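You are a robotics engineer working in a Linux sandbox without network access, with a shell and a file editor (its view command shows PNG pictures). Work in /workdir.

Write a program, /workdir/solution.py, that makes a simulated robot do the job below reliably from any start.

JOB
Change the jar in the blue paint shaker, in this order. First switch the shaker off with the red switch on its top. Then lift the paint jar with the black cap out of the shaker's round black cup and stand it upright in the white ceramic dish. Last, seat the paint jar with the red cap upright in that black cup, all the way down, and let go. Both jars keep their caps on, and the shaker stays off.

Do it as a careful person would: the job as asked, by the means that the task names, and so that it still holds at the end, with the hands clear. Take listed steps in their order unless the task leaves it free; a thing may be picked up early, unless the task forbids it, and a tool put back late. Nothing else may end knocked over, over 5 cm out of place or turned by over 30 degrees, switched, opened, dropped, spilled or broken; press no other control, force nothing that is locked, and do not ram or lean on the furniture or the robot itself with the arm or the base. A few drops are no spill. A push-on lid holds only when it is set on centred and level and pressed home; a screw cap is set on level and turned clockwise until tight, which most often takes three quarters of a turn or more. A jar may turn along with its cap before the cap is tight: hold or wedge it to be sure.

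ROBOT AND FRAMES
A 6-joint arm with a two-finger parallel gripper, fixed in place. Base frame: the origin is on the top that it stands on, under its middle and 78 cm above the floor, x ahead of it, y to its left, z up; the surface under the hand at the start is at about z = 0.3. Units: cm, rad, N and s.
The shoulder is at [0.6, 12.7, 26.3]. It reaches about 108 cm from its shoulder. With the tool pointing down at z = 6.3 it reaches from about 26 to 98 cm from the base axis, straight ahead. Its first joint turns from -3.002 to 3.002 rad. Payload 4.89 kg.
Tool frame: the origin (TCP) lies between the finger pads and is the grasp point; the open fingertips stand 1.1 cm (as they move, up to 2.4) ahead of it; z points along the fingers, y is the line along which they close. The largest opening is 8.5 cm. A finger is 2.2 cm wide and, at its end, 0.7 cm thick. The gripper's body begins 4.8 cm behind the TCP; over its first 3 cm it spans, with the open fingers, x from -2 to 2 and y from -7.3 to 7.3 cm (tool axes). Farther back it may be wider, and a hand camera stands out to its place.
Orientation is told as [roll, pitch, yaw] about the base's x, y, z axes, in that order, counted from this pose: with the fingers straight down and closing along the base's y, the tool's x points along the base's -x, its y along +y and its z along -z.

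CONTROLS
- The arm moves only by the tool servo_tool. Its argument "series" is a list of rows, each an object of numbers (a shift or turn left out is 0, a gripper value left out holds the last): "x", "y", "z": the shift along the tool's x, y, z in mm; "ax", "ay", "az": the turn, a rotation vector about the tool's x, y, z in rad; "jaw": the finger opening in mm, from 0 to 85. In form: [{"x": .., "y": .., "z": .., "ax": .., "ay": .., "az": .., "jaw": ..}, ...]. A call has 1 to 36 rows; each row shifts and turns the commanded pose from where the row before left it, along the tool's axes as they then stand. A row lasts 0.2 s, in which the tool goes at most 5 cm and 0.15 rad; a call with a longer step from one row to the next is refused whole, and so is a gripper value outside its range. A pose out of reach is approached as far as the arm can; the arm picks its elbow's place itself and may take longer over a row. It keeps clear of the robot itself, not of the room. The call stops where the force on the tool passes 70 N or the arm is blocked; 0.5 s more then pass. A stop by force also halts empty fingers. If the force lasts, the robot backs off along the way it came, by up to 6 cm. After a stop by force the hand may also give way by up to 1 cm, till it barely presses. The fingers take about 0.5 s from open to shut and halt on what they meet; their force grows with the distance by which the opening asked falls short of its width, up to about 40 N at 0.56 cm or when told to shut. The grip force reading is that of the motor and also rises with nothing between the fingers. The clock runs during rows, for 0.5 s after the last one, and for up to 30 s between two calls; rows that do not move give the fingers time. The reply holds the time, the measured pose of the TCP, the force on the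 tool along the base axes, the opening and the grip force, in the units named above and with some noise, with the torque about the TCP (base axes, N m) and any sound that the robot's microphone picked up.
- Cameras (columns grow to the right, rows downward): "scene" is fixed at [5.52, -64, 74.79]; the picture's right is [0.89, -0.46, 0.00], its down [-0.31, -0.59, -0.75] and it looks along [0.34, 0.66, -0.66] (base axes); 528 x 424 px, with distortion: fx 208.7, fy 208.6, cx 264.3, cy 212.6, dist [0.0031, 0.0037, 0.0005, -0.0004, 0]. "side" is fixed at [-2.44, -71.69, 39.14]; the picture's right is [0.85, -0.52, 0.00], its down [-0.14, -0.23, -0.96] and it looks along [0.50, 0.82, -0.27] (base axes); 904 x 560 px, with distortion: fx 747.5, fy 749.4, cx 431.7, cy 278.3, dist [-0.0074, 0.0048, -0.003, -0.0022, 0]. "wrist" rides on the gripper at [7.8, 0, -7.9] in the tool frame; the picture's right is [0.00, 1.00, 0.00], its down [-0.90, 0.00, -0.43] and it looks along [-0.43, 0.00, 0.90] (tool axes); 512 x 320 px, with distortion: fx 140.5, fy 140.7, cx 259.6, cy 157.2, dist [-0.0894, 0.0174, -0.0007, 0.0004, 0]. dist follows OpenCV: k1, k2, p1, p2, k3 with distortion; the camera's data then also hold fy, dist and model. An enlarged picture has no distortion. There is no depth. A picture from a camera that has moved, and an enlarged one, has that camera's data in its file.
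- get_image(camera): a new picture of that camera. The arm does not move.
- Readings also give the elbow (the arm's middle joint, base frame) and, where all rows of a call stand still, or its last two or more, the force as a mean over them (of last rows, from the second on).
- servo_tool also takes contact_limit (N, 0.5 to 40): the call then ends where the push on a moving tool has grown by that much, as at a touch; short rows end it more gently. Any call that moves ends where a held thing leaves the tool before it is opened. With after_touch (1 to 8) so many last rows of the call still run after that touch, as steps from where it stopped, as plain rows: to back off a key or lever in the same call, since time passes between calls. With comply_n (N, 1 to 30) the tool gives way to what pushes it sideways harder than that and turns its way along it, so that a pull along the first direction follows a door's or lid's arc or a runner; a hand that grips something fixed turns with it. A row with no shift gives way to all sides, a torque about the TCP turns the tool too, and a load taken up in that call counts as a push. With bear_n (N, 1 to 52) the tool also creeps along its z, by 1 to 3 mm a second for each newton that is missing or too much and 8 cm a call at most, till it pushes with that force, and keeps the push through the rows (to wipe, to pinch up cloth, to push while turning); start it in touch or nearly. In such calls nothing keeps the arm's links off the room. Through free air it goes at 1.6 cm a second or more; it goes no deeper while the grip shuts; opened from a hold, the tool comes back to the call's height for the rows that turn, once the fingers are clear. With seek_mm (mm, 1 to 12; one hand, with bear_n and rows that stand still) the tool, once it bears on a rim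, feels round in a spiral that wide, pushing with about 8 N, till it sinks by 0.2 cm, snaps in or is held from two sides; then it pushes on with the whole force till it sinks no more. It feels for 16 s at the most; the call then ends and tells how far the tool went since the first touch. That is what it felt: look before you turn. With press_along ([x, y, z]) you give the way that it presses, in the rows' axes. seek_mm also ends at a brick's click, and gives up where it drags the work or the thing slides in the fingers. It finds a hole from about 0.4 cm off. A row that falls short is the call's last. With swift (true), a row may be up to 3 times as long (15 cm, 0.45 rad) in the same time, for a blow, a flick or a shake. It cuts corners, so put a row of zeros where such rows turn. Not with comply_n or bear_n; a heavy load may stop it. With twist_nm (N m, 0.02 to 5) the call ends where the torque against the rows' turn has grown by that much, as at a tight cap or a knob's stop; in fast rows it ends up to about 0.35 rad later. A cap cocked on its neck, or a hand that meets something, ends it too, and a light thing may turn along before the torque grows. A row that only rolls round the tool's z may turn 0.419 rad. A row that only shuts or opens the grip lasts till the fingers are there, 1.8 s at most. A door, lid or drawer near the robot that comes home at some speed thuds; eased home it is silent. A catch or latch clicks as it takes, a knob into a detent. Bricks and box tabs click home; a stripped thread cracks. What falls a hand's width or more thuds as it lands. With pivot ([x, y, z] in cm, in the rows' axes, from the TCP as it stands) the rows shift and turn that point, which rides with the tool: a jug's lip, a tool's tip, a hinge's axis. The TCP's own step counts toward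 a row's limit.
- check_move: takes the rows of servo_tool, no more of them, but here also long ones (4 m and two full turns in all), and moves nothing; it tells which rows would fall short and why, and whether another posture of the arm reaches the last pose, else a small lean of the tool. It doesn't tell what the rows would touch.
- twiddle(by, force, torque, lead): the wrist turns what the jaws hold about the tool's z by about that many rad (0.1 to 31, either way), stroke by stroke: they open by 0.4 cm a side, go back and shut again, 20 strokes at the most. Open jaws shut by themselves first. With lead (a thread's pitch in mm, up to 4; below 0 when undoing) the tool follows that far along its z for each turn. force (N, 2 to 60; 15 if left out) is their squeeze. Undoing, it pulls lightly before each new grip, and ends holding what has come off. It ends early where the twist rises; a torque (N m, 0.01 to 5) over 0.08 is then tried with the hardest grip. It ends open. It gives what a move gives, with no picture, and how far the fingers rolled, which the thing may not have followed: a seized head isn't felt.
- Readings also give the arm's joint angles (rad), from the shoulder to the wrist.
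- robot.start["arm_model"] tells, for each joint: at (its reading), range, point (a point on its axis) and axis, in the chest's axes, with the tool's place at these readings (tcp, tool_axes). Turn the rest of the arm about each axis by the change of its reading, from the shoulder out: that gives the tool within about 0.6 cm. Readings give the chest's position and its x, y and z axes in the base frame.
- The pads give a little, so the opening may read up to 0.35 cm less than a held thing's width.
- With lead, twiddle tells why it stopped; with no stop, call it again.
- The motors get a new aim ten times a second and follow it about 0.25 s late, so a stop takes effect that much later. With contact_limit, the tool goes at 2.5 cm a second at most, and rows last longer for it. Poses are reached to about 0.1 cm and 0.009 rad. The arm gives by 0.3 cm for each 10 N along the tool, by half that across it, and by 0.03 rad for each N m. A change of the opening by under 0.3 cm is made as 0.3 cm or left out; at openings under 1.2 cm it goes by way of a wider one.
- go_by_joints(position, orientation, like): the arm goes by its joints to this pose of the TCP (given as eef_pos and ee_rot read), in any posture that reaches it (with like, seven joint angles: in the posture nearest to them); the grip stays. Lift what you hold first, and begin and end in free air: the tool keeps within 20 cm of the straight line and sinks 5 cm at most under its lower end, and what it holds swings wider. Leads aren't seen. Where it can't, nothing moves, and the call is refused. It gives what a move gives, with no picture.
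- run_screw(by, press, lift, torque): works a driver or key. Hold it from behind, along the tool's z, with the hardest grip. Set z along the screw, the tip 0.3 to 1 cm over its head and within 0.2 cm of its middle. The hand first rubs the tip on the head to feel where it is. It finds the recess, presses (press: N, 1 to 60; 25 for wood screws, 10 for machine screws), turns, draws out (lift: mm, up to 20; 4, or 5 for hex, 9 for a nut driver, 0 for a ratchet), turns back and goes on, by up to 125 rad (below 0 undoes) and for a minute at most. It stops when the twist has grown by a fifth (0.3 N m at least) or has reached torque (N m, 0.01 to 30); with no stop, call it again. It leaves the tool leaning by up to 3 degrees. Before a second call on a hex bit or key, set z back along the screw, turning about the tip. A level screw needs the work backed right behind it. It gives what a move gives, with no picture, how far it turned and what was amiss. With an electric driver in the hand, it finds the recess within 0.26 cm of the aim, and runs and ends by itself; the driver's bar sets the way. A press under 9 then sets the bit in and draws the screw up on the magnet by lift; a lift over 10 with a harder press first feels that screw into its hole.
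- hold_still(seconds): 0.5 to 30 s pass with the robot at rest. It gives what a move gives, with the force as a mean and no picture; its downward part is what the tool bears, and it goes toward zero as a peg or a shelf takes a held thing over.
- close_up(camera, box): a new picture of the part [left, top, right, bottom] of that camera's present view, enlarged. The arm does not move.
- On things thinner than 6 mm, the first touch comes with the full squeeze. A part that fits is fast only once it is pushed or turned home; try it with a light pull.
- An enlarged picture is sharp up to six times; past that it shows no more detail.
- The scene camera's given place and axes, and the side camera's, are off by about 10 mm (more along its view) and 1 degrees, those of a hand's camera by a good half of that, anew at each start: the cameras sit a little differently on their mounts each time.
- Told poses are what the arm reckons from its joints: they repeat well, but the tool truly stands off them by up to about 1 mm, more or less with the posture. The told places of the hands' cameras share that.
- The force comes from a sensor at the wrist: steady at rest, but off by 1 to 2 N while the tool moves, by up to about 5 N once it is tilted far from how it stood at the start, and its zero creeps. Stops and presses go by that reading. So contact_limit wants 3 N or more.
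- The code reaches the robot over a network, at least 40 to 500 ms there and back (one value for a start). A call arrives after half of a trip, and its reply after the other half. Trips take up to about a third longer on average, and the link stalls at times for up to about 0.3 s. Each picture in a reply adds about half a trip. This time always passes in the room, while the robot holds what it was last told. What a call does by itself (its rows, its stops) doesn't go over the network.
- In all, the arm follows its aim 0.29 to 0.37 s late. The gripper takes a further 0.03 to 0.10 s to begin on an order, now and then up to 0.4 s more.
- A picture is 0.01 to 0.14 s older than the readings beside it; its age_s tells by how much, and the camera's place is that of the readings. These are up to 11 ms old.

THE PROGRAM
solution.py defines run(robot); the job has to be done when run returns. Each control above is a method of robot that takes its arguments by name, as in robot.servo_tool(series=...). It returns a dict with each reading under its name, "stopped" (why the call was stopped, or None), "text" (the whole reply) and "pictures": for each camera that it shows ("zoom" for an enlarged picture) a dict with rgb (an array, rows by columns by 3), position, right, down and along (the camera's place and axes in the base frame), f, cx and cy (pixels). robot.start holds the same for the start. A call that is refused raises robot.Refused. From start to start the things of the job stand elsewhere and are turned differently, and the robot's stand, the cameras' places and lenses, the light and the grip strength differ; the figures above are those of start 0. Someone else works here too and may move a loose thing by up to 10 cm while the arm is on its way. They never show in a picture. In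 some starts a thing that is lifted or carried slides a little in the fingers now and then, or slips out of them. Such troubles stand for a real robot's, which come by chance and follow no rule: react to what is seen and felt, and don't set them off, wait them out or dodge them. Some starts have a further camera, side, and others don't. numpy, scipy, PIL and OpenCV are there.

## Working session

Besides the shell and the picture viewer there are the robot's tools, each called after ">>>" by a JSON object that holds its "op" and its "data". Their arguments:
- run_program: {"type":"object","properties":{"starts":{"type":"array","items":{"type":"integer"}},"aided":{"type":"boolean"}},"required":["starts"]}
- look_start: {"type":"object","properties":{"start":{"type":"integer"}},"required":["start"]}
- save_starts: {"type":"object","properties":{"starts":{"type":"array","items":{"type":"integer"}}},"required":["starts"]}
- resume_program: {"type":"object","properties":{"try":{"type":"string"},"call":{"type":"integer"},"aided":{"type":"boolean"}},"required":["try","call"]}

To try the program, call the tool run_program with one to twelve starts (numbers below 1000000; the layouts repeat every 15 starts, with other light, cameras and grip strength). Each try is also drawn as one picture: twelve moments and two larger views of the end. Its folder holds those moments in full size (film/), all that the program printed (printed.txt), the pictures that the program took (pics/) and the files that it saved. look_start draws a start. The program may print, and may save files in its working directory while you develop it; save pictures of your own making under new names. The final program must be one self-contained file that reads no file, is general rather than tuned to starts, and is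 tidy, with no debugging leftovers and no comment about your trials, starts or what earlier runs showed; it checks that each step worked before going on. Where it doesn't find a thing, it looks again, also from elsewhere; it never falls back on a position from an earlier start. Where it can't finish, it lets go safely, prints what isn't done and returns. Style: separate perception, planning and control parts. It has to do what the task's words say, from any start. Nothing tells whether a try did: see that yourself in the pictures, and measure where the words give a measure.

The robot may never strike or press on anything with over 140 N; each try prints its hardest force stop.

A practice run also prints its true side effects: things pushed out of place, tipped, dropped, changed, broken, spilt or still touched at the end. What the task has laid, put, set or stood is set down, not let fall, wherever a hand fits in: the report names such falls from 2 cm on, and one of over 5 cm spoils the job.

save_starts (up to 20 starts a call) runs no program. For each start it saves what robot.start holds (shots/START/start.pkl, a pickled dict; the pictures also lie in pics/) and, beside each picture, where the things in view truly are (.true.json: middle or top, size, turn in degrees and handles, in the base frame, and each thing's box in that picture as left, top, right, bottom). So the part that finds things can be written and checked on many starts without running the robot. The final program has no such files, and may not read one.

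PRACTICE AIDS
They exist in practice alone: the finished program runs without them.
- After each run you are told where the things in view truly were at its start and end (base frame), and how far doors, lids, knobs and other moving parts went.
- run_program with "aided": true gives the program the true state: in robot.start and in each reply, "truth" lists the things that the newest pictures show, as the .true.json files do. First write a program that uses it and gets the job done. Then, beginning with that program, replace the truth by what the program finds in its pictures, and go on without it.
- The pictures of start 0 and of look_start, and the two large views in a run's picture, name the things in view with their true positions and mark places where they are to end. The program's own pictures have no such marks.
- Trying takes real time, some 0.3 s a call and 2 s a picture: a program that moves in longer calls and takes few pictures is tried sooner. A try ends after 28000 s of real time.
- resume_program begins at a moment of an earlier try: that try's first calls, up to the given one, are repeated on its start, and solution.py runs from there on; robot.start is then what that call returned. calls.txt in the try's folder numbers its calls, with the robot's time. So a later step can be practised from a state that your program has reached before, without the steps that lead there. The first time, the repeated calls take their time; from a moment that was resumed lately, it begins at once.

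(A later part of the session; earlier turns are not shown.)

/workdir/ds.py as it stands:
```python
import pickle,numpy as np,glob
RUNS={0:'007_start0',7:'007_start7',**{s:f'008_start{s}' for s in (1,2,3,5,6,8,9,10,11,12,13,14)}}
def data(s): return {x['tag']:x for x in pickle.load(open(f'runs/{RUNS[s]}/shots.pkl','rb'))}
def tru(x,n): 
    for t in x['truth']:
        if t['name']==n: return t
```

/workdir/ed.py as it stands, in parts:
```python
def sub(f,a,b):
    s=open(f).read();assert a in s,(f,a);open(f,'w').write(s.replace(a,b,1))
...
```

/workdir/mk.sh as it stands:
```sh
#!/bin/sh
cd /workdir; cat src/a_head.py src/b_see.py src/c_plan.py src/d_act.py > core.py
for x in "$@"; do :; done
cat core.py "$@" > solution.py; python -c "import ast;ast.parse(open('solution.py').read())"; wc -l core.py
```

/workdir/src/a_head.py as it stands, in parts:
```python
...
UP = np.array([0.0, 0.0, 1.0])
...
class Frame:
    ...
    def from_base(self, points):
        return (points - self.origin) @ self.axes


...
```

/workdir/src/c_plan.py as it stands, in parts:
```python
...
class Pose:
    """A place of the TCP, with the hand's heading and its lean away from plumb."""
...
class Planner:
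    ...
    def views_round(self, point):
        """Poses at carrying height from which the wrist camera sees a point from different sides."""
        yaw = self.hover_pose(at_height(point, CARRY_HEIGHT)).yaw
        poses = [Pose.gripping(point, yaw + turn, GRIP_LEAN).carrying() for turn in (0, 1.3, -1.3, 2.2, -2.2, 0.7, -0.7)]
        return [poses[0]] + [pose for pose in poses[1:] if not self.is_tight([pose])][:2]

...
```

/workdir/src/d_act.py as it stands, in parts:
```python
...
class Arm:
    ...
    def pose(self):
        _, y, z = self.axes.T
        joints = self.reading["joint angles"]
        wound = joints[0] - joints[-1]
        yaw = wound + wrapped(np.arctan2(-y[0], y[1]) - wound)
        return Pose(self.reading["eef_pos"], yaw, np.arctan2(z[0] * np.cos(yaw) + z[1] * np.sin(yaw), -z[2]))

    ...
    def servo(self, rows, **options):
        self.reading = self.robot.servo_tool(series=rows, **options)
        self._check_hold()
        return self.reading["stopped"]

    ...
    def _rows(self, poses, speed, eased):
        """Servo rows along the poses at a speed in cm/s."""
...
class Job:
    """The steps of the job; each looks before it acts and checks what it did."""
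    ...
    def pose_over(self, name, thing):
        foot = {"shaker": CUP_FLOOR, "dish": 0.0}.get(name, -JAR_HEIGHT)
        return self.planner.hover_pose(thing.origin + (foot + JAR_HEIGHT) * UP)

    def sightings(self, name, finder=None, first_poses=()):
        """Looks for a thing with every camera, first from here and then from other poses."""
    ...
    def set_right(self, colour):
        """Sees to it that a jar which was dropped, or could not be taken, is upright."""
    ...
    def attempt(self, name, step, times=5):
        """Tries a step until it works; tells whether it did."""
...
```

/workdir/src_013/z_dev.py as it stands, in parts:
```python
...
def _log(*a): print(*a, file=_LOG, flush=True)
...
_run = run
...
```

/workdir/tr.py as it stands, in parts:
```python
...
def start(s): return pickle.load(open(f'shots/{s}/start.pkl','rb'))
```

```bash
cd /workdir && cat src/d_act.py; cat src/z_dev.py
```

```text
# ---------------------------------------------------------------- control

class Arm:
    """Moves the hand, and notices where a move falls short or a jar leaves the fingers."""

    def __init__(self, robot):
        self.robot, self.reading = robot, robot.start
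        self.holding = self.wary = False

    @property
    def axes(self):
        return Rotation.from_euler("xyz", self.reading["ee_rot"]).as_matrix() @ np.diag([-1.0, 1.0, -1.0])

    @property
    def pose(self):
        _, y, z = self.axes.T
        joints = self.reading["joint angles"]
        wound = joints[0] - joints[-1]
        yaw = wound + wrapped(np.arctan2(-y[0], y[1]) - wound)
        return Pose(self.reading["eef_pos"], yaw, np.arctan2(z[0] * np.cos(yaw) + z[1] * np.sin(yaw), -z[2]))

    def in_base(self, point):
        return self.reading["eef_pos"] + self.axes @ point

    def in_tool(self, point):
        return (point - self.reading["eef_pos"]) @ self.axes

    def servo(self, rows, **options):
        self.reading = self.robot.servo_tool(series=rows, **options)
        self._check_hold()
        return self.reading["stopped"]

    def wait(self, seconds):
        self.reading = self.robot.hold_still(seconds=seconds)
        self._check_hold()

    def _check_hold(self):
        if self.holding and self.reading["opening"] < 2.5:
            self.holding = False
            raise Trouble("the jar slipped out of the fingers")

    def _rows(self, poses, speed, eased):
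        """Servo rows along the poses at a speed in cm/s."""
        path = np.array([pose.row() for pose in [self.pose] + poses])
        legs = np.diff(path, axis=0)
        needs = np.maximum(norm(legs[:, :3], axis=1) / (0.2 * speed), norm(legs[:, 3:], axis=1) / 0.12)
        run = np.r_[0, np.cumsum(needs + 1e-9)]
        pace = np.ones(int(run[-1]) + 1)
        if eased and len(pace) > 2:
            pace = np.r_[1 / 3, 2 / 3, pace[2:], 2 / 3, 1 / 3]
        stations = np.array([np.interp(np.cumsum(pace) / pace.sum() * run[-1], run, column) for column in path.T]).T
        rows, place, axes = [], path[0, :3], self.axes
        for station in stations:
            next_axes = tool_axes(*station[3:])
            step = np.r_[10 * (station[:3] - place) @ axes, Rotation.from_matrix(axes.T @ next_axes).as_rotvec()]
            rows.append(dict(zip(("x", "y", "z", "ax", "ay", "az"), map(float, step))))
            place, axes = station[:3], next_axes
        return rows

    def _run(self, rows, **options):
        """Runs rows, as many to a call as it takes; tells whether one was stopped."""
        return any(self.servo(rows[i:i + 36], **options) for i in range(0, len(rows), 36))

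    def _check_arrival(self, pose):
        miss = self.pose.row() - pose.row()
        if norm(miss[:3]) > 0.8 or norm(miss[3:]) > 0.08:
            raise Trouble("the arm did not get to its aim")

    def move(self, poses, speed=12.0, tight=False):
        """Goes through free air; at a feeling pace where room is tight, or once something has been in the way."""
        start, wary = self.pose, self.wary or tight
        rows = self._rows(poses, 2.5 if wary else speed, eased=not wary)
        if self._run(rows, **({"contact_limit": 10} if wary else {})):
            self.wary, here = True, self.pose
            passed = int(np.argmin([norm(pose.place - here.place) for pose in poses]))
            self._run(self._rows(([start] + poses)[passed::-1][:3], 4.0, eased=True))
            raise Trouble("the arm was stopped on its way")
        self._check_arrival(poses[-1])

    def feel(self, poses, force, speed):
        """Goes slowly along poses; tells whether it touched something before the last."""
        touched = self._run(self._rows(poses, speed, eased=False), contact_limit=force)
        if not touched:
            self._check_arrival(poses[-1])
        return touched

    def creep(self, *poses):
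        """Goes slowly among things, none of which it should touch."""
        if self.feel(list(poses), 8, speed=2.5):
            raise Trouble("the hand met something")

    def rise_to(self, z):
        """Goes straight up until the grip point is at least this high."""
        missing = z - self.in_base(GRIP_POINT)[2]
        if missing > 0.3:
            self.move([self.pose.shifted(missing * UP)], speed=6)

    def jaws(self, opening_mm):
        self.holding = False
        self.servo([{"jaw": opening_mm}, {}, {}])

    def grip_jar(self):
        self.jaws(0)
        if not 2.9 < self.reading["opening"] < 3.7:
            raise Trouble("the fingers did not close on the jar")
        self.holding = True

    def seek_down(self):
        """Bears lightly downward and feels round for the hole under what it holds."""
        self.servo([{}, {}], bear_n=8, seek_mm=5, press_along=[float(part) for part in -UP @ self.axes])


class Job:
    """The steps of the job; each looks before it acts and checks what it did."""

    def __init__(self, robot):
        self.start, self.arm = robot.start, Arm(robot)
        self.eyes = Eyes(robot, self.arm)
        self.planner = None
        self.finders = {"shaker": self.eyes.shakers, "dish": self.eyes.dishes,
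                        "black jar": partial(self.eyes.jars, "black"), "red jar": partial(self.eyes.jars, "red")}
        self.seen, self.handled = {}, set()
        self.carried = self.taken_at = self.red_jar_place = None

    # Getting about and finding things.

    def travel(self, pose):
        self.arm.rise_to(CARRY_HEIGHT - 1.5)
        route = self.planner.route(self.arm.pose, pose)
        self.arm.move(route, tight=self.planner.is_tight(route))

    def first_sight_of_shaker(self):
        """The shaker's frame as all cameras see it from the start; the hand turns if none does."""
        for turn in (0.0, 0.5, -1.0):
            if turn:
                here = self.arm.pose
                self.arm.creep(Pose(here.place, here.yaw + turn, here.lean))
            sights = [sight for camera in self.eyes.cameras for sight in islice(self.eyes.weighed_shakers(camera), 1)]
            if sights:
                frames, weights = zip(*sights)
                best = frames[np.argmax(weights)]
                offsets = np.array([[*(frame.origin - best.origin), wrapped(frame.yaw - best.yaw)] for frame in frames])
                mean = np.average(offsets, axis=0, weights=weights * (abs(offsets) < [8, 8, 1, 0.2]).all(1))
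                return Frame(best.origin + mean[:3], best.yaw + mean[3])
        raise Trouble("the shaker is not to be seen")

    def calibrate(self):
        """Finds how the wrist camera sits, by viewing a spot of the open bench from several sides."""
        for poses in self.planner.lookouts():
            self.travel(Pose(poses[0].place, self.arm.pose.yaw, self.arm.pose.lean))
            spot, pictures = at_height(poses[0].place, 0.2), []
            for pose in poses:
                self.arm.move([pose])
                self.arm.wait(0.5)
                pictures.append(self.eyes.enlarged(spot, pose.place[2] / 2 + 4))
            mount = fit_mount(pictures, spot)
            if mount is not None:
                self.eyes.mounts["wrist"] = mount
                return
        raise Trouble("the wrist camera could not be calibrated")

    def pose_over(self, name, thing):
        foot = {"shaker": CUP_FLOOR, "dish": 0.0}.get(name, -JAR_HEIGHT)
        return self.planner.hover_pose(thing.origin + (foot + JAR_HEIGHT) * UP)

    def sightings(self, name, finder=None, first_poses=()):
        """Looks for a thing with every camera, first from here and then from other poses."""
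        for pose in [None, *first_poses] + [pose for poses in self.planner.lookouts() for pose in poses[::2]]:
            if pose is not None:
                self.travel(pose)
            for camera in self.eyes.cameras:
                yield from (thing for thing in (finder or self.finders[name])(camera)
                            if self.planner.has_room(self.pose_over(name, thing)))
        raise Trouble(f"the {name} is not to be seen")

    def approach(self, name, pose_at=None):
        """Goes over a thing, following it if it has been moved, and gives it as seen from there."""
        pose_at = pose_at or partial(self.pose_over, name)
        sightings, hint, missed = self.sightings(name), self.seen.pop(name, None), []
        for _ in range(12):
            while (hint is None or not self.planner.has_room(pose_at(hint))
                   or sum(apart(hint.origin, place) < 4 for place in missed) > 1):
                hint = next(sightings)
            self.seen[name] = hint
            self.travel(pose_at(hint))
            thing = next(self.finders[name]("wrist", hint), None)
            if thing is not None and apart(thing.origin, hint.origin) < 2:
                self.seen[name] = thing
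                return thing
            if thing is None:
                missed.append(hint.origin)
                self.planner.shun(self.arm.pose)
            hint = thing
        raise Trouble(f"the {name} is not where it was seen")

    def cup(self):
        middle = self.eyes.cup(self.seen["shaker"])
        if middle is None:
            raise Trouble("the cup is not to be seen")
        return middle

    # Handling a jar.

    def lift(self, colour):
        self.arm.grip_jar()
        self.carried, self.taken_at = colour, self.arm.pose
        self.arm.creep(self.arm.pose.shifted(2.6 * UP))
        self.arm.rise_to(CARRY_HEIGHT)

    def find_loose(self, colour):
        """Searches for a jar round its last place, and tells from several sides how it rests."""
        last, tried = self.seen[f"{colour} jar"], []
        finder = partial(self.eyes.loose_jars, colour, near=last)
        for hint in self.sightings(f"{colour} jar", finder, self.planner.views_round(last.origin)):
            if all(apart(hint.middle, place) > 2.5 for place in tried):
                tried.append(hint.middle)
                views = []
                for pose in self.planner.views_round(hint.middle):
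                    self.travel(pose)
                    views.append(self.eyes.close_up(hint.middle, 6))
                jar = fit_loose_jar(views, colour, hint.middle, 2.4, 2.4)
                if jar is not None:
                    self.seen[f"{colour} jar"] = Frame(jar.middle + JAR_HEIGHT / 2 * UP)
                    return jar

    def stand_up(self, colour, jar):
        """Takes a toppled jar and turns it onto its foot: the black one in the dish, the red one where it stood."""
        grip = self.planner.toppled_grip(jar)
        self.travel(grip.carrying())
        self.arm.creep(grip)
        self.lift(colour)
        try:
            floor = self.approach("dish").origin if colour == "black" else at_height(self.red_jar_place, 0.2)
            stand = self.planner.righting_pose(jar, grip.lean, floor)
            self.travel(stand.carrying())
            if not self.arm.feel([stand.shifted(-UP)], 4, speed=1.2):
                raise Trouble("there is nothing under the jar")
        except Trouble:
            self.put_back()
            raise
        self.let_go()

    def set_right(self, colour):
        """Sees to it that a jar which was dropped, or could not be taken, is upright."""
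        for _ in range(4):
            jar = self.find_loose(colour)
            if jar.tilt < 0.35:
                return
            self.stand_up(colour, jar)
        raise Trouble(f"the {colour} jar does not stay upright")

    def pick_up(self, colour):
        """Finds a jar, takes it by its cap and lifts it to carrying height."""
        if colour in self.handled:
            self.set_right(colour)
        self.handled.add(colour)
        top = self.approach(f"{colour} jar").origin
        yaw = self.arm.pose.yaw
        self.arm.creep(*[Pose.gripping(at_height(top, z), yaw, GRIP_LEAN) for z in (CARRY_HEIGHT, top[2] + 2.6)])
        top = self.eyes.cap(colour, top)
        if top is None:
            raise Trouble(f"the {colour} cap is not under the hand")
        self.arm.creep(*[Pose.gripping(top + z * UP, yaw, GRIP_LEAN) for z in (2.0, -GRIP_BELOW_TOP)])
        between = self.eyes.cap(colour, top)
        if between is None or apart(between, top) > 0.7:
            raise Trouble(f"the {colour} cap is not between the fingers")
        self.lift(colour)

    def held_foot(self):
        """Where the held jar's foot is, after leaning the hand to set right a jar that has tipped."""
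        for _ in range(3):
            grip, here = self.arm.in_base(GRIP_POINT), self.arm.pose
            held = self.eyes.held_jar(self.carried)
            if held is None:
                raise Trouble(f"the {self.carried} jar is not seen in the fingers")
            foot, axis = held
            tipped = axis @ [np.cos(here.yaw), np.sin(here.yaw), 0]
            if abs(tipped) < 0.12:
                return foot
            self.arm.creep(Pose.gripping(grip, here.yaw, np.clip(here.lean + tipped, -0.4, 0.8)))
        raise Trouble(f"the {self.carried} jar hangs askew in the fingers")

    def bring_foot(self, aim):
        """Brings the held jar's foot to a point; it rises before it goes sideways, and sinks after."""
        here, shift = self.arm.pose, aim - self.held_foot()
        self.arm.creep(here.shifted(at_height(shift, 0) if shift[2] < 0 else shift[2] * UP), here.shifted(shift))

    def lower_onto(self, floor, foot):
        """Lowers the held jar, whose foot is at that point, until it touches; gives its foot's place then."""
        before = self.arm.pose
        if not self.arm.feel([before.shifted((floor - 0.8 - foot[2]) * UP)], 5, speed=1.2):
            raise Trouble("there is nothing under the jar")
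        foot = foot + self.arm.pose.place - before.place
        if foot[2] > floor + 0.6:
            foot = foot - self.eyes.slide(foot + JAR_HEIGHT * UP) * UP
        return foot

    def let_go(self):
        self.seen[f"{self.carried} jar"] = Frame(self.arm.in_base(GRIP_POINT) + GRIP_BELOW_TOP * UP)
        self.carried = None
        self.arm.jaws(JAW_OPEN_MM)
        self.arm.creep(self.arm.pose.shifted(2.6 * UP))

    def set_in_dish(self):
        dish = self.approach("dish").origin
        self.bring_foot(at_height(dish, DISH_RIM + 1.0))
        if fit_rim(self.eyes.close_up(dish, 9), dish, 1.5, 0.6) is None:
            raise Trouble("the dish is not under the jar")
        if self.lower_onto(DISH_FLOOR, self.held_foot())[2] > DISH_FLOOR + 1.0:
            raise Trouble("the jar did not come to rest on the dish's floor")
        self.let_go()

    def set_in_cup(self):
        self.approach("shaker")
        self.bring_foot(self.cup() + 0.9 * UP)
        for _ in range(3):
            foot = self.held_foot()
            miss = at_height(self.cup() - foot, 0)
            if norm(miss) < 0.08:
                break
            self.arm.creep(self.arm.pose.shifted(miss))
            foot = foot + miss
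        foot = self.lower_onto(CUP_FLOOR, foot)
        if foot[2] > CUP_FLOOR + 0.6:
            before = self.arm.pose
            self.arm.seek_down()
            if self.lower_onto(CUP_FLOOR, foot + self.arm.pose.place - before.place)[2] > CUP_FLOOR + 0.6:
                raise Trouble("the jar does not go down into the cup")
        self.let_go()

    def check_stands(self, colour, floor, leeway):
        """Makes sure that a jar stands upright under the hand, with its foot near that point."""
        top = self.eyes.cap(colour, floor + JAR_HEIGHT * UP)
        if top is None or apart(top, floor) > leeway or abs(top[2] - JAR_HEIGHT - floor[2]) > 0.6:
            raise Trouble(f"the {colour} jar does not stand where it should")

    def check_still(self):
        """Makes sure that the cup keeps its place over uneven spans of time."""
        cups = []
        for seconds in (0.8, 0.54, 0.61):
            self.arm.wait(seconds)
            cups.append(self.cup())
        if max(apart(a, b) for a, b in combinations(cups, 2)) > 0.15:
            raise Trouble("the shaker still runs")

    # The steps.

    def survey(self):
        if self.planner is None:
            self.seen["shaker"] = self.first_sight_of_shaker()
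            self.planner = Planner(self.start, self.seen["shaker"])
        self.calibrate()
        for name in ("dish", "red jar"):
            self.seen[name] = next(self.sightings(name))
        self.red_jar_place = self.seen["red jar"].origin

    def switch_off(self):
        shaker = self.approach("shaker", self.planner.switch_view)
        if apart(shaker.origin, self.planner.shaker.origin) < 6.5:
            self.planner.anchor(shaker)
        self.arm.jaws(0)
        self.arm.creep(self.planner.switch_pose(shaker), self.planner.switch_pose(shaker, 9.0))
        pressed = self.arm.feel([self.planner.switch_pose(shaker, 7.0)], 8, speed=0.8)
        self.arm.move([self.planner.switch_pose(shaker)], speed=6)
        self.arm.jaws(JAW_OPEN_MM)
        if not pressed:
            raise Trouble("the fingers did not meet the switch")
        self.check_still()
        self.seen["black jar"] = Frame(at_height(shaker.origin, CUP_FLOOR + JAR_HEIGHT))

    def move_black_jar(self):
        if self.carried is None:
            self.pick_up("black")
        self.set_in_dish()
        self.check_stands("black", self.approach("dish").origin, 1.2)

    def seat_red_jar(self):
        if self.carried is None:
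            self.pick_up("red")
        self.set_in_cup()
        self.check_stands("red", at_height(self.cup(), CUP_FLOOR), 0.6)
        self.check_still()
        self.arm.rise_to(CARRY_HEIGHT)

    # After a trouble.

    def back_off(self):
        """Notes where a jar was lost, and draws the hand up out of the way."""
        if self.carried is not None and not self.arm.holding:
            self.seen[f"{self.carried} jar"] = Frame(at_height(self.arm.in_base(GRIP_POINT), JAR_HEIGHT))
            self.carried = None
            self.arm.wait(2.0)
        elif self.planner is not None:
            self.planner.shun(self.arm.pose)
        if not self.arm.holding:
            self.arm.jaws(JAW_OPEN_MM)
        self.arm.rise_to(CARRY_HEIGHT)

    def put_back(self):
        """Sets a jar that is still held down where it was taken, or else under the hand, and lets go."""
        if not self.arm.holding:
            return
        with suppress(Trouble):
            self.travel(self.taken_at.carrying())
        with suppress(Trouble):
            here = self.arm.pose
            self.arm.feel([Pose(at_height(here.place, 2.4), here.yaw, here.lean)], 5, speed=1.2)
        self.let_go()

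    def attempt(self, name, step, times=5):
        """Tries a step until it works; tells whether it did."""
        for _ in range(times):
            try:
                step()
                return True
            except (Trouble, self.arm.robot.Refused) as trouble:
                print(f"Trying to {name}: {trouble}.")
                with suppress(Trouble):
                    self.back_off()
        return False


def run(robot):
    job = Job(robot)
    steps = [("find the way about the bench", job.survey), ("switch the shaker off", job.switch_off),
             ("stand the black jar in the dish", job.move_black_jar), ("seat the red jar in the cup", job.seat_red_jar)]
    while steps and job.attempt(*steps[0]):
        steps.pop(0)
    if steps:
        job.attempt("let go safely", job.put_back, times=2)
        print("Not done: " + "; ".join(name for name, _ in steps) + ".")
    else:
        print("Done.")


# ---- development only: logging
import pickle as _pk, traceback as _tb, functools as _ft
_LOG = open('log.txt', 'w'); _SHOTS = []
def _fmt(x):
    if isinstance(x, Frame): return 'F(%.2f %.2f %.1f°)' % (*x.origin[:2], np.degrees(x.yaw))
    if isinstance(x, Pose): return 'P(%.2f %.2f %.2f y%.2f l%.2f)' % tuple(x.row())
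    if isinstance(x, View): return 'V%d' % getattr(x, 'n', -1)
    if isinstance(x, np.ndarray): return np.array2string(x, precision=2, suppress_small=True, separator=' ').replace('\n', '') if x.size < 19 else 'arr'
    if isinstance(x, (tuple, list)): return '(' + ', '.join(map(_fmt, x[-4:])) + ')'
    if isinstance(x, (float, np.floating)): return '%.3g' % x
    if isinstance(x, (str, int, bool, np.bool_)) or x is None: return str(x)
    return '.'
def _log(*a): print(*a, file=_LOG, flush=True)
def _trace(f, name):
    @_ft.wraps(f)
    def g(*a, **k):
        r = f(*a, **k); _log('   ', name, *map(_fmt, a), '->', _fmt(r)); return r
    return g
def _enter(f, name):
    @_ft.wraps(f)
    def g(*a, **k):
        _log('#', name, *map(_fmt, a[1:])); return f(*a, **k)
    return g
for _n in [n for n in list(globals()) if n.startswith('fit_')] + ['blobs', 'circles']: globals()[_n] = _trace(globals()[_n], _n)
for _n, _f in list(vars(Job).items()):
    if callable(_f) and not _n.startswith('_') and not isinstance(_f, staticmethod) and _n not in ('over_switch',): setattr(Job, _n, _enter(_f, _n))
_vi = View.__init__
def _vinit(self, picture, *a):
    _vi(self, picture, *a); self.n = picture.get('n', -1)
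View.__init__ = _vinit
class _Proxy:
    def __init__(s, r): s.r = r; s.start = r.start; s.Refused = r.Refused; s.n = 0; s.last = r.start
    def __getattr__(s, name):
        def call(**k):
            if name == 'servo_tool' and '_meddle' in globals(): _meddle(s, k)
            r = getattr(s.r, name)(**k); s.n += 1
            if name in ('get_image', 'close_up'):
                p = list(r['pictures'].values())[0]; p['n'] = len(_SHOTS)
                _SHOTS.append(dict(tag=str(p['n']), cam=k['camera'], pic=dict(p, rgb=cv2.imencode('.png', p['rgb'])[1]), truth=r.get('truth'), read={a: b for a, b in s.last.items() if a not in ('pictures', 'arm_model', 'truth')}))
            else:
                s.last = r
                _log('  [%d]' % s.n, name[:5], len(k.get('series', '')), k.get('contact_limit', ''), 't', r['time'], r['eef_pos'], 'F', r['wrist_force'], 'op', r['opening'], r['grasp_force'], (r['stopped'] or '')[:90], r.get('heard', ''), r['text'][:600] if 'seek_mm' in k else '')
            return r
        return call
_run = run
def run(robot):
    try: _run(_Proxy(robot))
    finally: _pk.dump(_SHOTS, open('shots.pkl', 'wb'))
_ti = Trouble.__init__
def _tinit(s, m): _ti(s, m); _log('!! TROUBLE', m)
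Trouble.__init__ = _tinit
_fm = fit_mount
def fit_mount(*a):
    m = _fm(*a)
    if m is not None: _log('MOUNT', m.round(5).tolist())
    return m
```

```bash
cd /workdir && cat src/z_lay.py; cat ed.py; cat lsum.sh; cat dv.py; ls runs | tail -30; cat tr.py
```

```text
# ---- development only: topple jars, photograph them, stand them up again by the truth
def _truth(job, name):
    for cam in ('wrist', 'scene'):
        job.arm.robot.get_image(camera=cam)
        T = {t['name']: t for t in _SHOTS[-1]['truth']}
        if name + ' paint jar' in T and name + ' paint jar cap' in T: return T[name + ' paint jar'], T[name + ' paint jar cap']
    return None, None
def _lay(robot):
    job = Job(robot); job.survey(); job.switch_off()
    rng = np.random.default_rng(int(abs(robot.start['pictures']['scene']['position'][0]) * 1000))
    F = job.planner.shaker
    for colour in ('black', 'red'):
        for k in range(4):
            if colour == 'red' and k == 3: break
            try:
                job.pick_up(colour)
                spots = [(-29, -11), (-52, -14), (-33, -16), (-54, -3), (-28, 6), (-34, -13)]
                spot = F.to_base(np.r_[spots[rng.integers(len(spots))] + rng.uniform(-2, 2, 2), 0])
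                if apart(spot, job.seen['dish'].origin) < 11: spot = F.to_base([-31, -12, 0])
                if colour == 'black' and k == 3: spot = job.seen['dish'].origin
                for _ in range(50):
                    yaw = job.planner.bearing(spot) + rng.uniform(-2.2, 2.2)
                    p = Pose.gripping(at_height(spot, 5.2), yaw, -0.55 if k == 1 else -0.95)
                    if colour == 'black' and k == 3: p = p.shifted(-2.0 * np.array([np.cos(yaw), np.sin(yaw), 0]))
                    if job.planner.low_clearance(p.row()[None])[0] > 1.5: break
                job.travel(p.carrying()); job.arm.creep(p); job.carried = None; job.arm.jaws(JAW_OPEN_MM); job.arm.wait(2.0); job.arm.rise_to(CARRY_HEIGHT)
                j, c = _truth(job, colour); _log('TRUTH', j, c)
                if not 25 < j['tilt'] < 120:
                    job.seen[colour + ' jar'] = Frame(np.array(c['centre']) + 0.6 * UP); continue
                mid, cap = np.array(j['centre']), np.array(c['centre'])
                for n in range(3):
                    for _ in range(50):
                        at = at_height(mid + np.r_[rng.uniform(-9, 9, 2), 0] * (n > 0), CARRY_HEIGHT)
                        p = Pose.gripping(at, job.planner.bearing(at) + rng.uniform(-1.5, 1.5), GRIP_LEAN)
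                        if job.planner.clearance(p.row())[0] > 2: break
                    job.travel(p)
                    for cam in (job.eyes.cameras if n == 2 else ['wrist']):
                        v = job.eyes.look(cam)
                        g = v.place + (mid - v.place) * (JAR_HEIGHT - v.place[2]) / (mid - v.place)[2]
                        w = job.eyes.close_up(g, 5, cam); _log('LYING', colour, v.n, w.n, mid.tolist(), cap.tolist())
                j, c = _truth(job, colour); mid, cap = np.array(j['centre']), np.array(c['centre'])
                jar = Toppled(cap, np.arctan2(*(mid - cap)[1::-1]), np.radians(j['tilt']))
                def stub(colour, jar):
                    w = job.eyes.close_up(mid, 5); _log('LYING', colour, -1, w.n, mid.tolist(), cap.tolist()); return jar
                job.eyes.toppled_jar = stub
                job.stand_up(colour, jar); job.arm.rise_to(CARRY_HEIGHT); _log('STOOD', *_truth(job, colour))
            except Trouble as t:
                print(colour, k, t); job.back_off()
        job.arm.rise_to(CARRY_HEIGHT)
_run = _lay
def sub(f,a,b):
    s=open(f).read();assert a in s,(f,a);open(f,'w').write(s.replace(a,b,1))
def cut(f,a,b,new):
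    s=open(f).read();i=s.index(a);j=s.index(b,i) if b else len(s);open(f,'w').write(s[:i]+new+s[j:])
H,S,P,A=('/workdir/src/%s.py'%n for n in('a_head','b_see','c_plan','d_act'))
for r in "$@"; do echo $r; grep "TRUTH\|STOOD\|TROUBLE\|# stand_up" runs/$r/log.txt | sed -E "s/'(name|size|yaw|foot_top_z)': (\[[^]]*\]|'[^']*'|[-0-9.]+),? ?//g" | cut -c1-200; done
exec(open('/workdir/core.py').read())
import pickle,re,time
from show import mosaic,lab
from ds import *
M=pickle.load(open('mounts.pkl','rb'))
np.set_printoptions(precision=2,suppress=True,linewidth=200,sign=' ')
def shots(run):
    S=pickle.load(open(f'runs/{run}/shots.pkl','rb'))
    for s in S: s['pic']['rgb']=cv2.imdecode(s['pic']['rgb'],1)
    P=[s['pic'] for s in S];m=np.zeros(6)
    L=open(f'runs/{run}/log.txt').read();k=re.search(r'MOUNT (.*)',L)
    if k: m=np.array(eval(k.group(1)))
    return S,[View(s['pic'],m if s['cam']=='wrist' else np.zeros(6)) for s in S]
def draw(v,curves=(),t='',g=1.,k=1.):
    im=lab((255*(v.rgb/255.)**g).astype(np.uint8),t)
    for C in curves:
        for p in v.project(np.atleast_2d(C)): cv2.circle(im,tuple(np.round(p).astype(int)),1,(0,255,255),-1)
    return im if k==1 else cv2.resize(im,None,fx=k,fy=k,interpolation=cv2.INTER_AREA)
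def trueframe(s):
    import bench
    o,R=bench.frame(s);return Frame(o,np.arctan2(R[0][1],R[0][0]))
010_start9
011_start15
011_start16
011_start17
011_start18
011_start19
011_start20
011_start21
011_start22
011_start23
011_start24
011_start25
011_start26
012_start21
013_start27
013_start28
013_start29
013_start30
013_start32
013_start36
013_start37
013_start39
013_start40
013_start41
013_start42
013_start44
014_start36
014_start40
015_start39
015_start44
import json,pickle,glob,numpy as np
def truth(s):
    T={}
    for f in sorted(glob.glob(f'shots/{s}/pics/*.true.json')):
        for t in json.load(open(f))['things']:
            T.setdefault(t['name'],t)
    return T
def start(s): return pickle.load(open(f'shots/{s}/start.pkl','rb'))
```

```bash
cd /workdir && sed -n 60,110p runs/013_start41/calls.txt | cut -c1-200; cat runs/013_start41/printed.txt | head -30
```

```text
60 98.8 s servo_tool
61 100.9 s servo_tool
62 103.2 s servo_tool
63 104.5 s servo_tool
64 104.8 s get_image
65 105.3 s close_up
66 105.7 s close_up
67 112.5 s servo_tool
68 112.8 s close_up
69 116.3 s servo_tool
70 116.6 s close_up
71 119.3 s servo_tool
72 119.6 s close_up
73 121.5 s servo_tool
74 123.6 s servo_tool
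75 126.2 s servo_tool
76 128.2 s servo_tool
77 131.2 s hold_still
78 133.1 s servo_tool
79 135.3 s servo_tool
80 135.6 s close_up
81 136.2 s get_image
82 136.7 s close_up
83 137.3 s close_up
84 137.9 s close_up
85 138.4 s close_up
86 139.1 s close_up
87 139.8 s get_image
88 140.3 s close_up
89 140.8 s close_up
90 141.3 s close_up
91 141.9 s close_up
92 142.5 s close_up
93 143.0 s close_up
94 143.6 s get_image
95 144.2 s close_up
96 144.7 s close_up
97 145.1 s close_up
98 145.7 s close_up
99 146.3 s close_up
100 146.7 s close_up
101 147.3 s get_image
102 147.9 s close_up
103 148.5 s close_up
104 149.1 s close_up
105 149.7 s close_up
106 150.3 s close_up
107 150.8 s close_up
108 155.6 s servo_tool
109 155.9 s get_image
110 156.6 s get_image
Trying to seat the red jar in the cup: the jar slipped out of the fingers.
Trying to seat the red jar in the cup: the red jar is not to be seen.
Trying to seat the red jar in the cup: the red cap is not under the hand.
Trying to seat the red jar in the cup: the red jar is not to be seen.
Trying to seat the red jar in the cup: the red cap is not between the fingers.
Not done: seat the red jar in the cup.
```

```bash
cd /workdir && python - <<'EOF'
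from ed import *
sub(A,'''        last, tried = self.seen[f"{colour} jar"], []
        finder = partial(self.eyes.loose_jars, colour, near=last)
        for hint in self.sightings(f"{colour} jar", finder, self.planner.views_round(last.origin)):
''','''        last, tried = self.seen.pop(f"{colour} jar", None), []
        finder = partial(self.eyes.loose_jars, colour, near=last)
        for hint in self.sightings(f"{colour} jar", finder, self.planner.views_round(last.origin) if last else ()):
''')
sub(A,'''        if colour in self.handled:
            self.set_right(colour)
        self.handled.add(colour)
''','''        if colour in self.in_doubt:
            self.in_doubt.remove(colour)
            self.set_right(colour)
        self.in_doubt.add(colour)
''')
sub(A,"self.seen, self.handled = {}, set()","self.seen, self.in_doubt = {}, set()")
sub(A,"def attempt(self, name, step, times=5):","def attempt(self, name, step, times=7):")
EOF
cat > src/z_drop.py <<'EOF'


# ---- development only: lets each jar fall once on its way, to practise the recovery
_pu, _count, _rng = Job.pick_up, {}, []
def _pick(self, colour):
    _pu(self, colour)
    if not _rng: _rng.append(np.random.default_rng(int(abs(self.start['pictures']['scene']['position'][0]) * 1000)))
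    rng = _rng[0]
    _count[colour] = _count.get(colour, 0) + 1
    if _count[colour] > 1: return
    name = 'dish' if colour == 'black' else 'shaker'
    route = self.planner.route(self.arm.pose, self.pose_over(name, self.seen[name]))
    k = int(len(route) * rng.uniform(0, 0.9 if colour == 'black' else 0.75)) + 1
    lean = rng.uniform(-0.5, 0.6)
    route = [Pose(p.place + 0.5 * UP, p.yaw, p.lean + (lean - p.lean) * (i + 1) / k) for i, p in enumerate(route[:k])]
    rows = self.arm._rows(route, 12, eased=True)
    rows[max(len(rows) - 4, 0)]['jaw'] = 40
    self.arm.holding = False
    self.arm._run(rows)
    self.arm.holding = True
    _log('DROPPED', colour, 'lean', lean, self.planner.shaker.from_base(self.arm.pose.place).round(1))
    self.arm.servo([{'jaw': 0}, {}, {}])
Job.pick_up = _pick
_fl = Job.find_loose
def _find(self, colour):
    try:
        jar = _fl(self, colour)
        _log('FOUND', colour, jar.middle.round(2), 'tilt %.0f yaw %.0f' % (np.degrees(jar.tilt), np.degrees(jar.yaw)))
        return jar
    finally:
        for cam in ('wrist', 'scene'):
            self.arm.robot.get_image(camera=cam)
            T = {t['name']: t for t in _SHOTS[-1]['truth'] or []}
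            if colour + ' paint jar' in T and colour + ' paint jar cap' in T:
                j, c = T[colour + ' paint jar'], T[colour + ' paint jar cap']
                d = np.array(j['centre']) - c['centre']
                _log('TRUTH', colour, j['centre'], 'tilt', j.get('tilt'), 'yaw %.0f' % np.degrees(np.arctan2(d[1], d[0])), 'local', self.planner.shaker.from_base(np.array(j['centre'])).round(1)); break
Job.find_loose = _find
EOF
cat > lsum.sh <<'EOF'
for r in "$@"; do echo $r; grep "TRUTH\|DROPPED\|FOUND\|TROUBLE\|# stand_up\|^SCORE.* [23] \[" runs/$r/log.txt | cut -c1-150; done
EOF
./mk.sh src/z_dev.py src/z_drop.py
```

```text
1265 core.py
```

>>> {"op": "run_program", "data": {"starts": [45,46,47,48], "aided": true}}

```text
start 45: the program ran to its end; ended at 312 s after 311 calls; force stops 0; side effects: paint black tipped; warm lamp plug is still touched; paint black was dropped, not set down; picture: runs/016_start45/film.png
truly, at the start (base frame, cm): paint shaker switch middle [74.0, 17.9, 5.1], turned to 14.0 degrees (shut -14.0, open 14.0); black paint jar middle [75.8, 23.6, 7.8], turned 50.0 degrees; thinner dish middle [36.6, -21.7, 1.3], turned -142.0 degrees; red paint jar middle [53.7, -15.5, 2.5], turned -45.0 degrees; shaker well top [75.8, 23.6, 5.6], turned 52.0 degrees; magnifier head middle [13.0, 29.7, 47.4], turned to -0.0 degrees (shut -15.0, open 60.0); boom rest middle [27.2, 13.6, 7.5], turned -44.0 degrees; truck cab middle [21.8, 18.7, 6.1], turned -44.0 degrees; chrome bumper middle [42.8, 28.1, 1.7], turned 48.0 degrees; paper towel middle [41.5, 26.8, 0.3], its own corners [[24.7, 28.5, 0.3], [44.3, 10.3, 0.7], [58.6, 24.8, 0.3], [38.5, 43.6, 0.3]], 100% lying open; paper towel middle [42.2, 29.0, 0.4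], its own corners [[25.8, 31.9, 0.4], [43.8, 11.7, 0.4], [58.9, 25.6, 0.4], [39.7, 46.5, 0.3]], 100% lying open; headlight bezel middle [46.2, 21.1, 0.6], turned -30.0 degrees; model fire truck middle [34.6, 6.4, 4.4], turned -44.0 degrees; headlight bezel middle [48.6, 20.4, 0.6], turned -70.0 degrees; white paint jar cap middle [53.1, 45.6, 5.6], turned -39.0 degrees; yellow paint jar cap middle [57.8, 41.0, 5.6], turned -32.0 degrees
truly, at the end (base frame, cm): paint shaker switch middle [74.0, 17.9, 5.1], turned to -14.0 degrees (shut -14.0, open 14.0); black paint jar middle [57.3, -17.3, 2.1], turned -31.0 degrees; thinner dish middle [36.6, -21.7, 1.3], turned -142.0 degrees; red paint jar middle [53.7, -15.5, 2.5], turned -44.0 degrees; shaker well top [75.8, 23.6, 5.6], turned 45.0 degrees; bench lamp plug middle [90.0, 22.2, 15.0], turned -44.0 degrees; bench lamp cord middle [89.6, 18.9, 3.6]; bench lamp switch middle [93.3, 5.6, 2.7], turned to 14.0 degrees (shut -14.0, open 14.0); shaker cup middle [75.8, 23.6, 6.1], turned to 91889.6 degrees (shut 0.0, open 360.0); paint shaker middle [74.5, 22.2, 2.4], turned -45.0 degrees; stirring stick middle [83.7, -2.3, 6.8], turned -41.0 degrees; stirring stick middle [84.7, -3.0, 6.6], turned -45.0 degrees; stirring stick middle [85.3, -4.0, 6.8], turned -49.0 degrees; styrene strip middle [103.1, -3.1, 15.9], turned -46.0 degrees; boom turntable middle [73.2, 3.2, 3.0], turned -45.0 degrees; model ladder middle [70.2, 14.4, 0.5], turned -44.0 degrees
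truly, parts that move: paint shaker switch turns from -14 (shut) to 14 (open) degrees: 14 at the start, -14 to 14 on the way, -14 at the end; magnifier head turns from -15 (shut) to 60 (open) degrees: -0 at the start, -0 to -0 on the way, -0 at the end; rear left wheel turns from 0 (shut) to 360 (open) degrees: -0 at the start, -0 to -0 on the way, -0 at the end; shaker cup turns from 0 (shut) to 360 (open) degrees: 72203.4 at the start, 72203.4 to 91889.8 on the way, 91889.6 at the end; boom turns from 0 (shut) to 45 (open) degrees: 0 at the start, 0 to 0 on the way, 0 at the end; boom extension slides from 0 (shut) to 150 (open) mm: 0 at the start, 0 to 0 on the way, 0 at the end; bench lamp switch turns from -14 (shut) to 14 (open) degrees: 14 at the start, 14 to 14 on the way, 14 at the end
Trying to stand the black jar in the dish: the jar slipped out of the fingers.
Trying to stand the black jar in the dish: the hand met something.
Trying to stand the black jar in the dish: the black jar is not where it was seen.
Trying to stand the black jar in the dish: the fingers did not close on the jar.
Trying to stand the black jar in the dish: the black jar is not where it was seen.
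solution.py:63: RuntimeWarning: invalid value encountered in divide
  return v / norm(v, axis=-1, keepdims=True)
Trying to stand the black jar in the dish: the hand met something.
Trying to stand the black jar in the dish: the arm did not get to its aim.
Not done: stand the black jar in the dish; seat the red jar in the cup.

start 46: the program ran to its end; ended at 447 s after 201 calls; force stops 0; side effects: none; picture: runs/016_start46/film.png
truly, at the start (base frame, cm): paint shaker switch middle [74.0, 17.9, 5.1], turned to 14.0 degrees (shut -14.0, open 14.0); black paint jar middle [75.3, 23.3, 7.8], turned 176.0 degrees; thinner dish middle [29.6, -26.4, 1.2], turned 101.0 degrees; red paint jar middle [53.7, -15.6, 2.5], turned -45.0 degrees; shaker well top [75.4, 23.3, 5.6], turned 178.0 degrees; boom extension middle [62.6, 13.8, 5.0], slid to 0.0 (shut 0.0, open 15.0); headlight bezel middle [46.2, 21.1, 0.6], turned -30.0 degrees; wooden block middle [58.7, 17.7, 2.3], turned -45.0 degrees; chrome bumper middle [42.8, 28.1, 1.7], turned 48.0 degrees; paint shaker plug middle [73.1, 39.1, 15.0], turned -45.0 degrees; magnifier head middle [13.0, 29.7, 47.4], turned to -0.0 degrees (shut -15.0, open 60.0); boom rest middle [27.2, 13.6, 7.5], turned -44.0 degrees; paper towel middle [41.5, 26.8, 0.3], its own corners [[24.7, 28.4, 0.3], [44.3, 10.3, 0.7], [58.7, 24.8, 0.3], [38.6, 43.5, 0.3]], 100% lying open; paper towel middle [42.2, 28.9, 0.4], its own corners [[25.8, 31.9, 0.4], [43.8, 11.7, 0.4], [58.9, 25.6, 0.4], [39.8, 46.5, 0.3]], 100% lying open; yellow paint jar cap middle [57.8, 40.9, 5.6], turned -32.0 degrees; boom middle [65.7, 10.7, 4.9], turned to 0.0 degrees (shut 0.0, open 45.0)
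truly, at the end (base frame, cm): paint shaker switch middle [74.0, 17.9, 5.1], turned to -14.0 degrees (shut -14.0, open 14.0); black paint jar middle [29.3, -26.5, 2.6], turned -73.0 degrees; thinner dish middle [29.6, -26.4, 1.2], turned 102.0 degrees; red paint jar middle [76.0, 23.5, 7.8], turned -137.0 degrees; shaker well top [75.9, 23.6, 5.6], turned 46.0 degrees; red paint jar cap middle [76.0, 23.5, 9.8], turned -137.0 degrees; shaker cup middle [75.9, 23.6, 6.1], turned to 112051.0 degrees (shut 0.0, open 360.0); paint shaker middle [74.5, 22.2, 2.4], turned -45.0 degrees; bench lamp plug middle [90.0, 22.1, 15.0], turned -45.0 degrees; paint shaker plug middle [73.1, 39.1, 15.0], turned -45.0 degrees; paint shaker cord middle [72.2, 35.9, 3.7]; model ladder middle [70.2, 14.4, 0.5], turned -44.0 degrees; bench lamp cord middle [89.6, 18.9, 3.6]; boom middle [65.9, 10.8, 4.9], turned to -0.0 degrees (shut 0.0, open 45.0); boom extension middle [62.9, 14.0, 5.0], slid to 0.0 (shut 0.0, open 15.0); model ladder middle [69.0, 12.4, 0.5], turned -43.0 degrees
truly, parts that move: paint shaker switch turns from -14 (shut) to 14 (open) degrees: 14 at the start, -14 to 14 on the way, -14 at the end; boom extension slides from 0 (shut) to 150 (open) mm: 0 at the start, 0 to 0 on the way, 0 at the end; magnifier head turns from -15 (shut) to 60 (open) degrees: -0 at the start, -0 to -0 on the way, -0 at the end; boom turns from 0 (shut) to 45 (open) degrees: 0 at the start, 0 to 0 on the way, -0 at the end; rear left wheel turns from 0 (shut) to 360 (open) degrees: -0 at the start, -0 to -0 on the way, -0 at the end; shaker cup turns from 0 (shut) to 360 (open) degrees: 90563.4 at the start, 90563.4 to 112051 on the way, 112051 at the end; bench lamp switch turns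 from -14 (shut) to 14 (open) degrees: 14 at the start, 14 to 14 on the way, 14 at the end; front left wheel turns from 0 (shut) to 360 (open) degrees: -0 at the start, -0 to -0 on the way, -0 at the end
Trying to stand the black jar in the dish: the jar slipped out of the fingers.
Trying to seat the red jar in the cup: the jar slipped out of the fingers.
Done.

start 47: the program ran to its end; ended at 423 s after 365 calls; force stops 0; side effects: paint black tipped; paint black was dropped, not set down; picture: runs/016_start47/film.png
truly, at the start (base frame, cm): paint shaker switch middle [40.3, -65.0, 5.1], turned to 14.0 degrees (shut -14.0, open 14.0); black paint jar middle [43.2, -70.2, 7.8], turned -52.0 degrees; thinner dish middle [54.0, 3.5, 1.2], turned -119.0 degrees; red paint jar middle [31.0, -27.0, 2.5], turned 180.0 degrees; shaker well top [43.2, -70.2, 5.6], turned -50.0 degrees; rinsing jar middle [18.0, -44.0, 4.3], turned -180.0 degrees; stirring stick middle [19.2, -57.5, 6.8], turned -176.0 degrees; stirring stick middle [18.0, -57.7, 6.6], turned 180.0 degrees; stirring stick middle [16.8, -57.5, 6.8], turned 176.0 degrees; red paint jar cap middle [31.0, -27.0, 4.5], turned 180.0 degrees; boom turntable middle [30.5, -54.0, 3.0], turned 180.0 degrees; boom middle [41.1, -54.0, 4.9], turned to 0.0 degrees (shut 0.0, open 45.0); wooden stand middle [30.5, -54.0, 1.4], turned -180.0 degrees; brush pot middle [18.0, -56.0, 4.3], turned -180.0 degrees; pin drill middle [41.2, -45.7, 0.7], turned 180.0 degrees; boom extension middle [45.5, -54.0, 5.0], slid to 0.0 (shut 0.0, open 15.0)
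truly, at the end (base frame, cm): paint shaker switch middle [40.3, -65.0, 5.1], turned to -14.0 degrees (shut -14.0, open 14.0); black paint jar middle [38.3, -51.9, 2.1], turned -126.0 degrees; thinner dish middle [54.0, 3.5, 1.2], turned -119.0 degrees; red paint jar middle [31.0, -27.0, 2.5], turned 180.0 degrees; shaker well top [43.2, -70.2, 5.6], turned -54.0 degrees; shaker cup middle [43.2, -70.2, 6.1], turned to 177246.0 degrees (shut 0.0, open 360.0); paint shaker middle [43.0, -68.4, 2.4], turned -180.0 degrees; bench lamp plug middle [32.0, -79.3, 15.0], turned 180.0 degrees; model ladder middle [40.5, -59.8, 0.5], turned -179.0 degrees; boom middle [41.1, -54.1, 4.9], turned to 0.3 degrees (shut 0.0, open 45.0); boom extension middle [45.4, -54.1, 5.0], slid to 0.0 (shut 0.0, open 15.0); paint shaker plug middle [56.0, -79.3, 15.0], turned 180.0 degrees; model ladder middle [40.0, -57.6, 0.5], turned -178.0 degrees; bench lamp cord middle [30.0, -76.7, 3.6]; paint shaker cord middle [54.3, -76.4, 3.7]; wooden block middle [51.0, -54.0, 2.3], turned 180.0 degrees
truly, parts that move: paint shaker switch turns from -14 (shut) to 14 (open) degrees: 14 at the start, -14 to 14 on the way, -14 at the end; boom turns from 0 (shut) to 45 (open) degrees: 0 at the start, 0 to 0.3 on the way, 0.3 at the end; boom extension slides from 0 (shut) to 150 (open) mm: 0 at the start, 0 to 0 on the way, 0 at the end; rear left wheel turns from 0 (shut) to 360 (open) degrees: -0 at the start, -0 to -0 on the way, -0 at the end; front left wheel turns from 0 (shut) to 360 (open) degrees: -0 at the start, -0 to -0 on the way, -0 at the end; rear right wheel turns from 0 (shut) to 360 (open) degrees: -0 at the start, -0 to -0 on the way, -0 at the end; shaker cup turns from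 0 (shut) to 360 (open) degrees: 157883 at the start, 157883 to 177246 on the way, 177246 at the end; bench lamp switch turns from -14 (shut) to 14 (open) degrees: 14 at the start, 14 to 14 on the way, 14 at the end
Trying to stand the black jar in the dish: the jar slipped out of the fingers.
Trying to stand the black jar in the dish: the hand met something.
Trying to stand the black jar in the dish: the black cap is not under the hand.
Trying to stand the black jar in the dish: the arm was stopped on its way.
Trying to stand the black jar in the dish: the arm was stopped on its way.
Trying to stand the black jar in the dish: the arm did not get to its aim.
Trying to stand the black jar in the dish: the fingers did not close on the jar.
Not done: stand the black jar in the dish; seat the red jar in the cup.

start 48: the program ran to its end; ended at 704 s after 573 calls; force stops 0; side effects: paint black tipped; picture: runs/016_start48/film.png
truly, at the start (base frame, cm): paint shaker switch middle [74.0, 17.9, 5.1], turned to 14.0 degrees (shut -14.0, open 14.0); black paint jar middle [75.6, 23.6, 7.8], turned 102.0 degrees; thinner dish middle [47.3, -36.6, 1.2], turned 153.0 degrees; red paint jar middle [53.7, -15.6, 2.5], turned -45.0 degrees; shaker well top [75.6, 23.6, 5.6], turned 105.0 degrees; red paint jar cap middle [53.7, -15.6, 4.5], turned -45.0 degrees; rear left wheel middle [41.2, -4.7, 2.5], turned to -0.0 degrees (shut 0.0, open 360.0); wax tin middle [59.0, -30.1, 0.8], turned -45.0 degrees; cocktail stick middle [54.7, -2.2, 0.4], turned -45.0 degrees; model fire truck middle [34.6, 6.4, 4.4], turned -44.0 degrees; boom rest middle [27.2, 13.6, 7.5], turned -44.0 degrees; pin drill middle [59.7, 4.8, 0.7], turned -45.0 degrees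; mixing cup middle [73.5, -28.3, 2.1], turned -45.0 degrees; rinsing jar middle [75.0, -12.7, 4.3], turned -45.0 degrees
truly, at the end (base frame, cm): paint shaker switch middle [74.0, 17.9, 5.1], turned to -14.0 degrees (shut -14.0, open 14.0); black paint jar middle [75.3, 24.1, 8.8], turned 55.0 degrees; thinner dish middle [47.3, -36.6, 1.2], turned 153.0 degrees; red paint jar middle [53.7, -15.6, 2.5], turned -45.0 degrees; shaker well top [75.7, 23.6, 5.6], turned 82.0 degrees; black paint jar cap middle [74.2, 25.5, 9.6], turned 55.0 degrees; shaker cup middle [75.7, 23.6, 6.1], turned to 86886.7 degrees (shut 0.0, open 360.0); paint shaker middle [74.5, 22.2, 2.4], turned -45.0 degrees; paint shaker plug middle [73.1, 39.1, 15.0], turned -45.0 degrees; bench lamp plug middle [90.0, 22.1, 15.0], turned -45.0 degrees; paint shaker cord middle [72.2, 35.9, 3.7]; model ladder middle [70.2, 14.4, 0.5], turned -44.0 degrees; bench lamp cord middle [89.6, 18.9, 3.6]; boom extension middle [62.6, 13.8, 5.0], slid to 0.0 (shut 0.0, open 15.0); boom middle [65.7, 10.7, 4.9], turned to 0.0 degrees (shut 0.0, open 45.0); model ladder middle [69.0, 12.4, 0.5], turned -43.0 degrees
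truly, parts that move: paint shaker switch turns from -14 (shut) to 14 (open) degrees: 14 at the start, -14 to 14 on the way, -14 at the end; rear left wheel turns from 0 (shut) to 360 (open) degrees: -0 at the start, -0 to -0 on the way, -0 at the end; shaker cup turns from 0 (shut) to 360 (open) degrees: 68927.4 at the start, 68927.4 to 86887.6 on the way, 86886.7 at the end; boom turns from 0 (shut) to 45 (open) degrees: 0 at the start, 0 to 0 on the way, 0 at the end; boom extension slides from 0 (shut) to 150 (open) mm: 0 at the start, 0 to 0 on the way, 0 at the end; bench lamp switch turns from -14 (shut) to 14 (open) degrees: 14 at the start, 14 to 14 on the way, 14 at the end; rear right wheel turns from 0 (shut) to 360 (open) degrees: -0 at the start, -0 to -0 on the way, -0 at the end; bottom left parts cabinet drawer slides from 0 (shut) to 125 (open) mm: 0 at the start, 0 to 0 on the way, 0 at the end
Trying to stand the black jar in the dish: the jar slipped out of the fingers.
solution.py:63: RuntimeWarning: invalid value encountered in divide
  return v / norm(v, axis=-1, keepdims=True)
Trying to stand the black jar in the dish: the arm was stopped on its way.
Trying to stand the black jar in the dish: the black jar is not to be seen.
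Trying to stand the black jar in the dish: the arm did not get to its aim.
Trying to stand the black jar in the dish: the black jar is not to be seen.
Trying to stand the black jar in the dish: there is nothing under the jar.
Trying to stand the black jar in the dish: the black cap is not between the fingers.
Not done: stand the black jar in the dish; seat the red jar in the cup.
```

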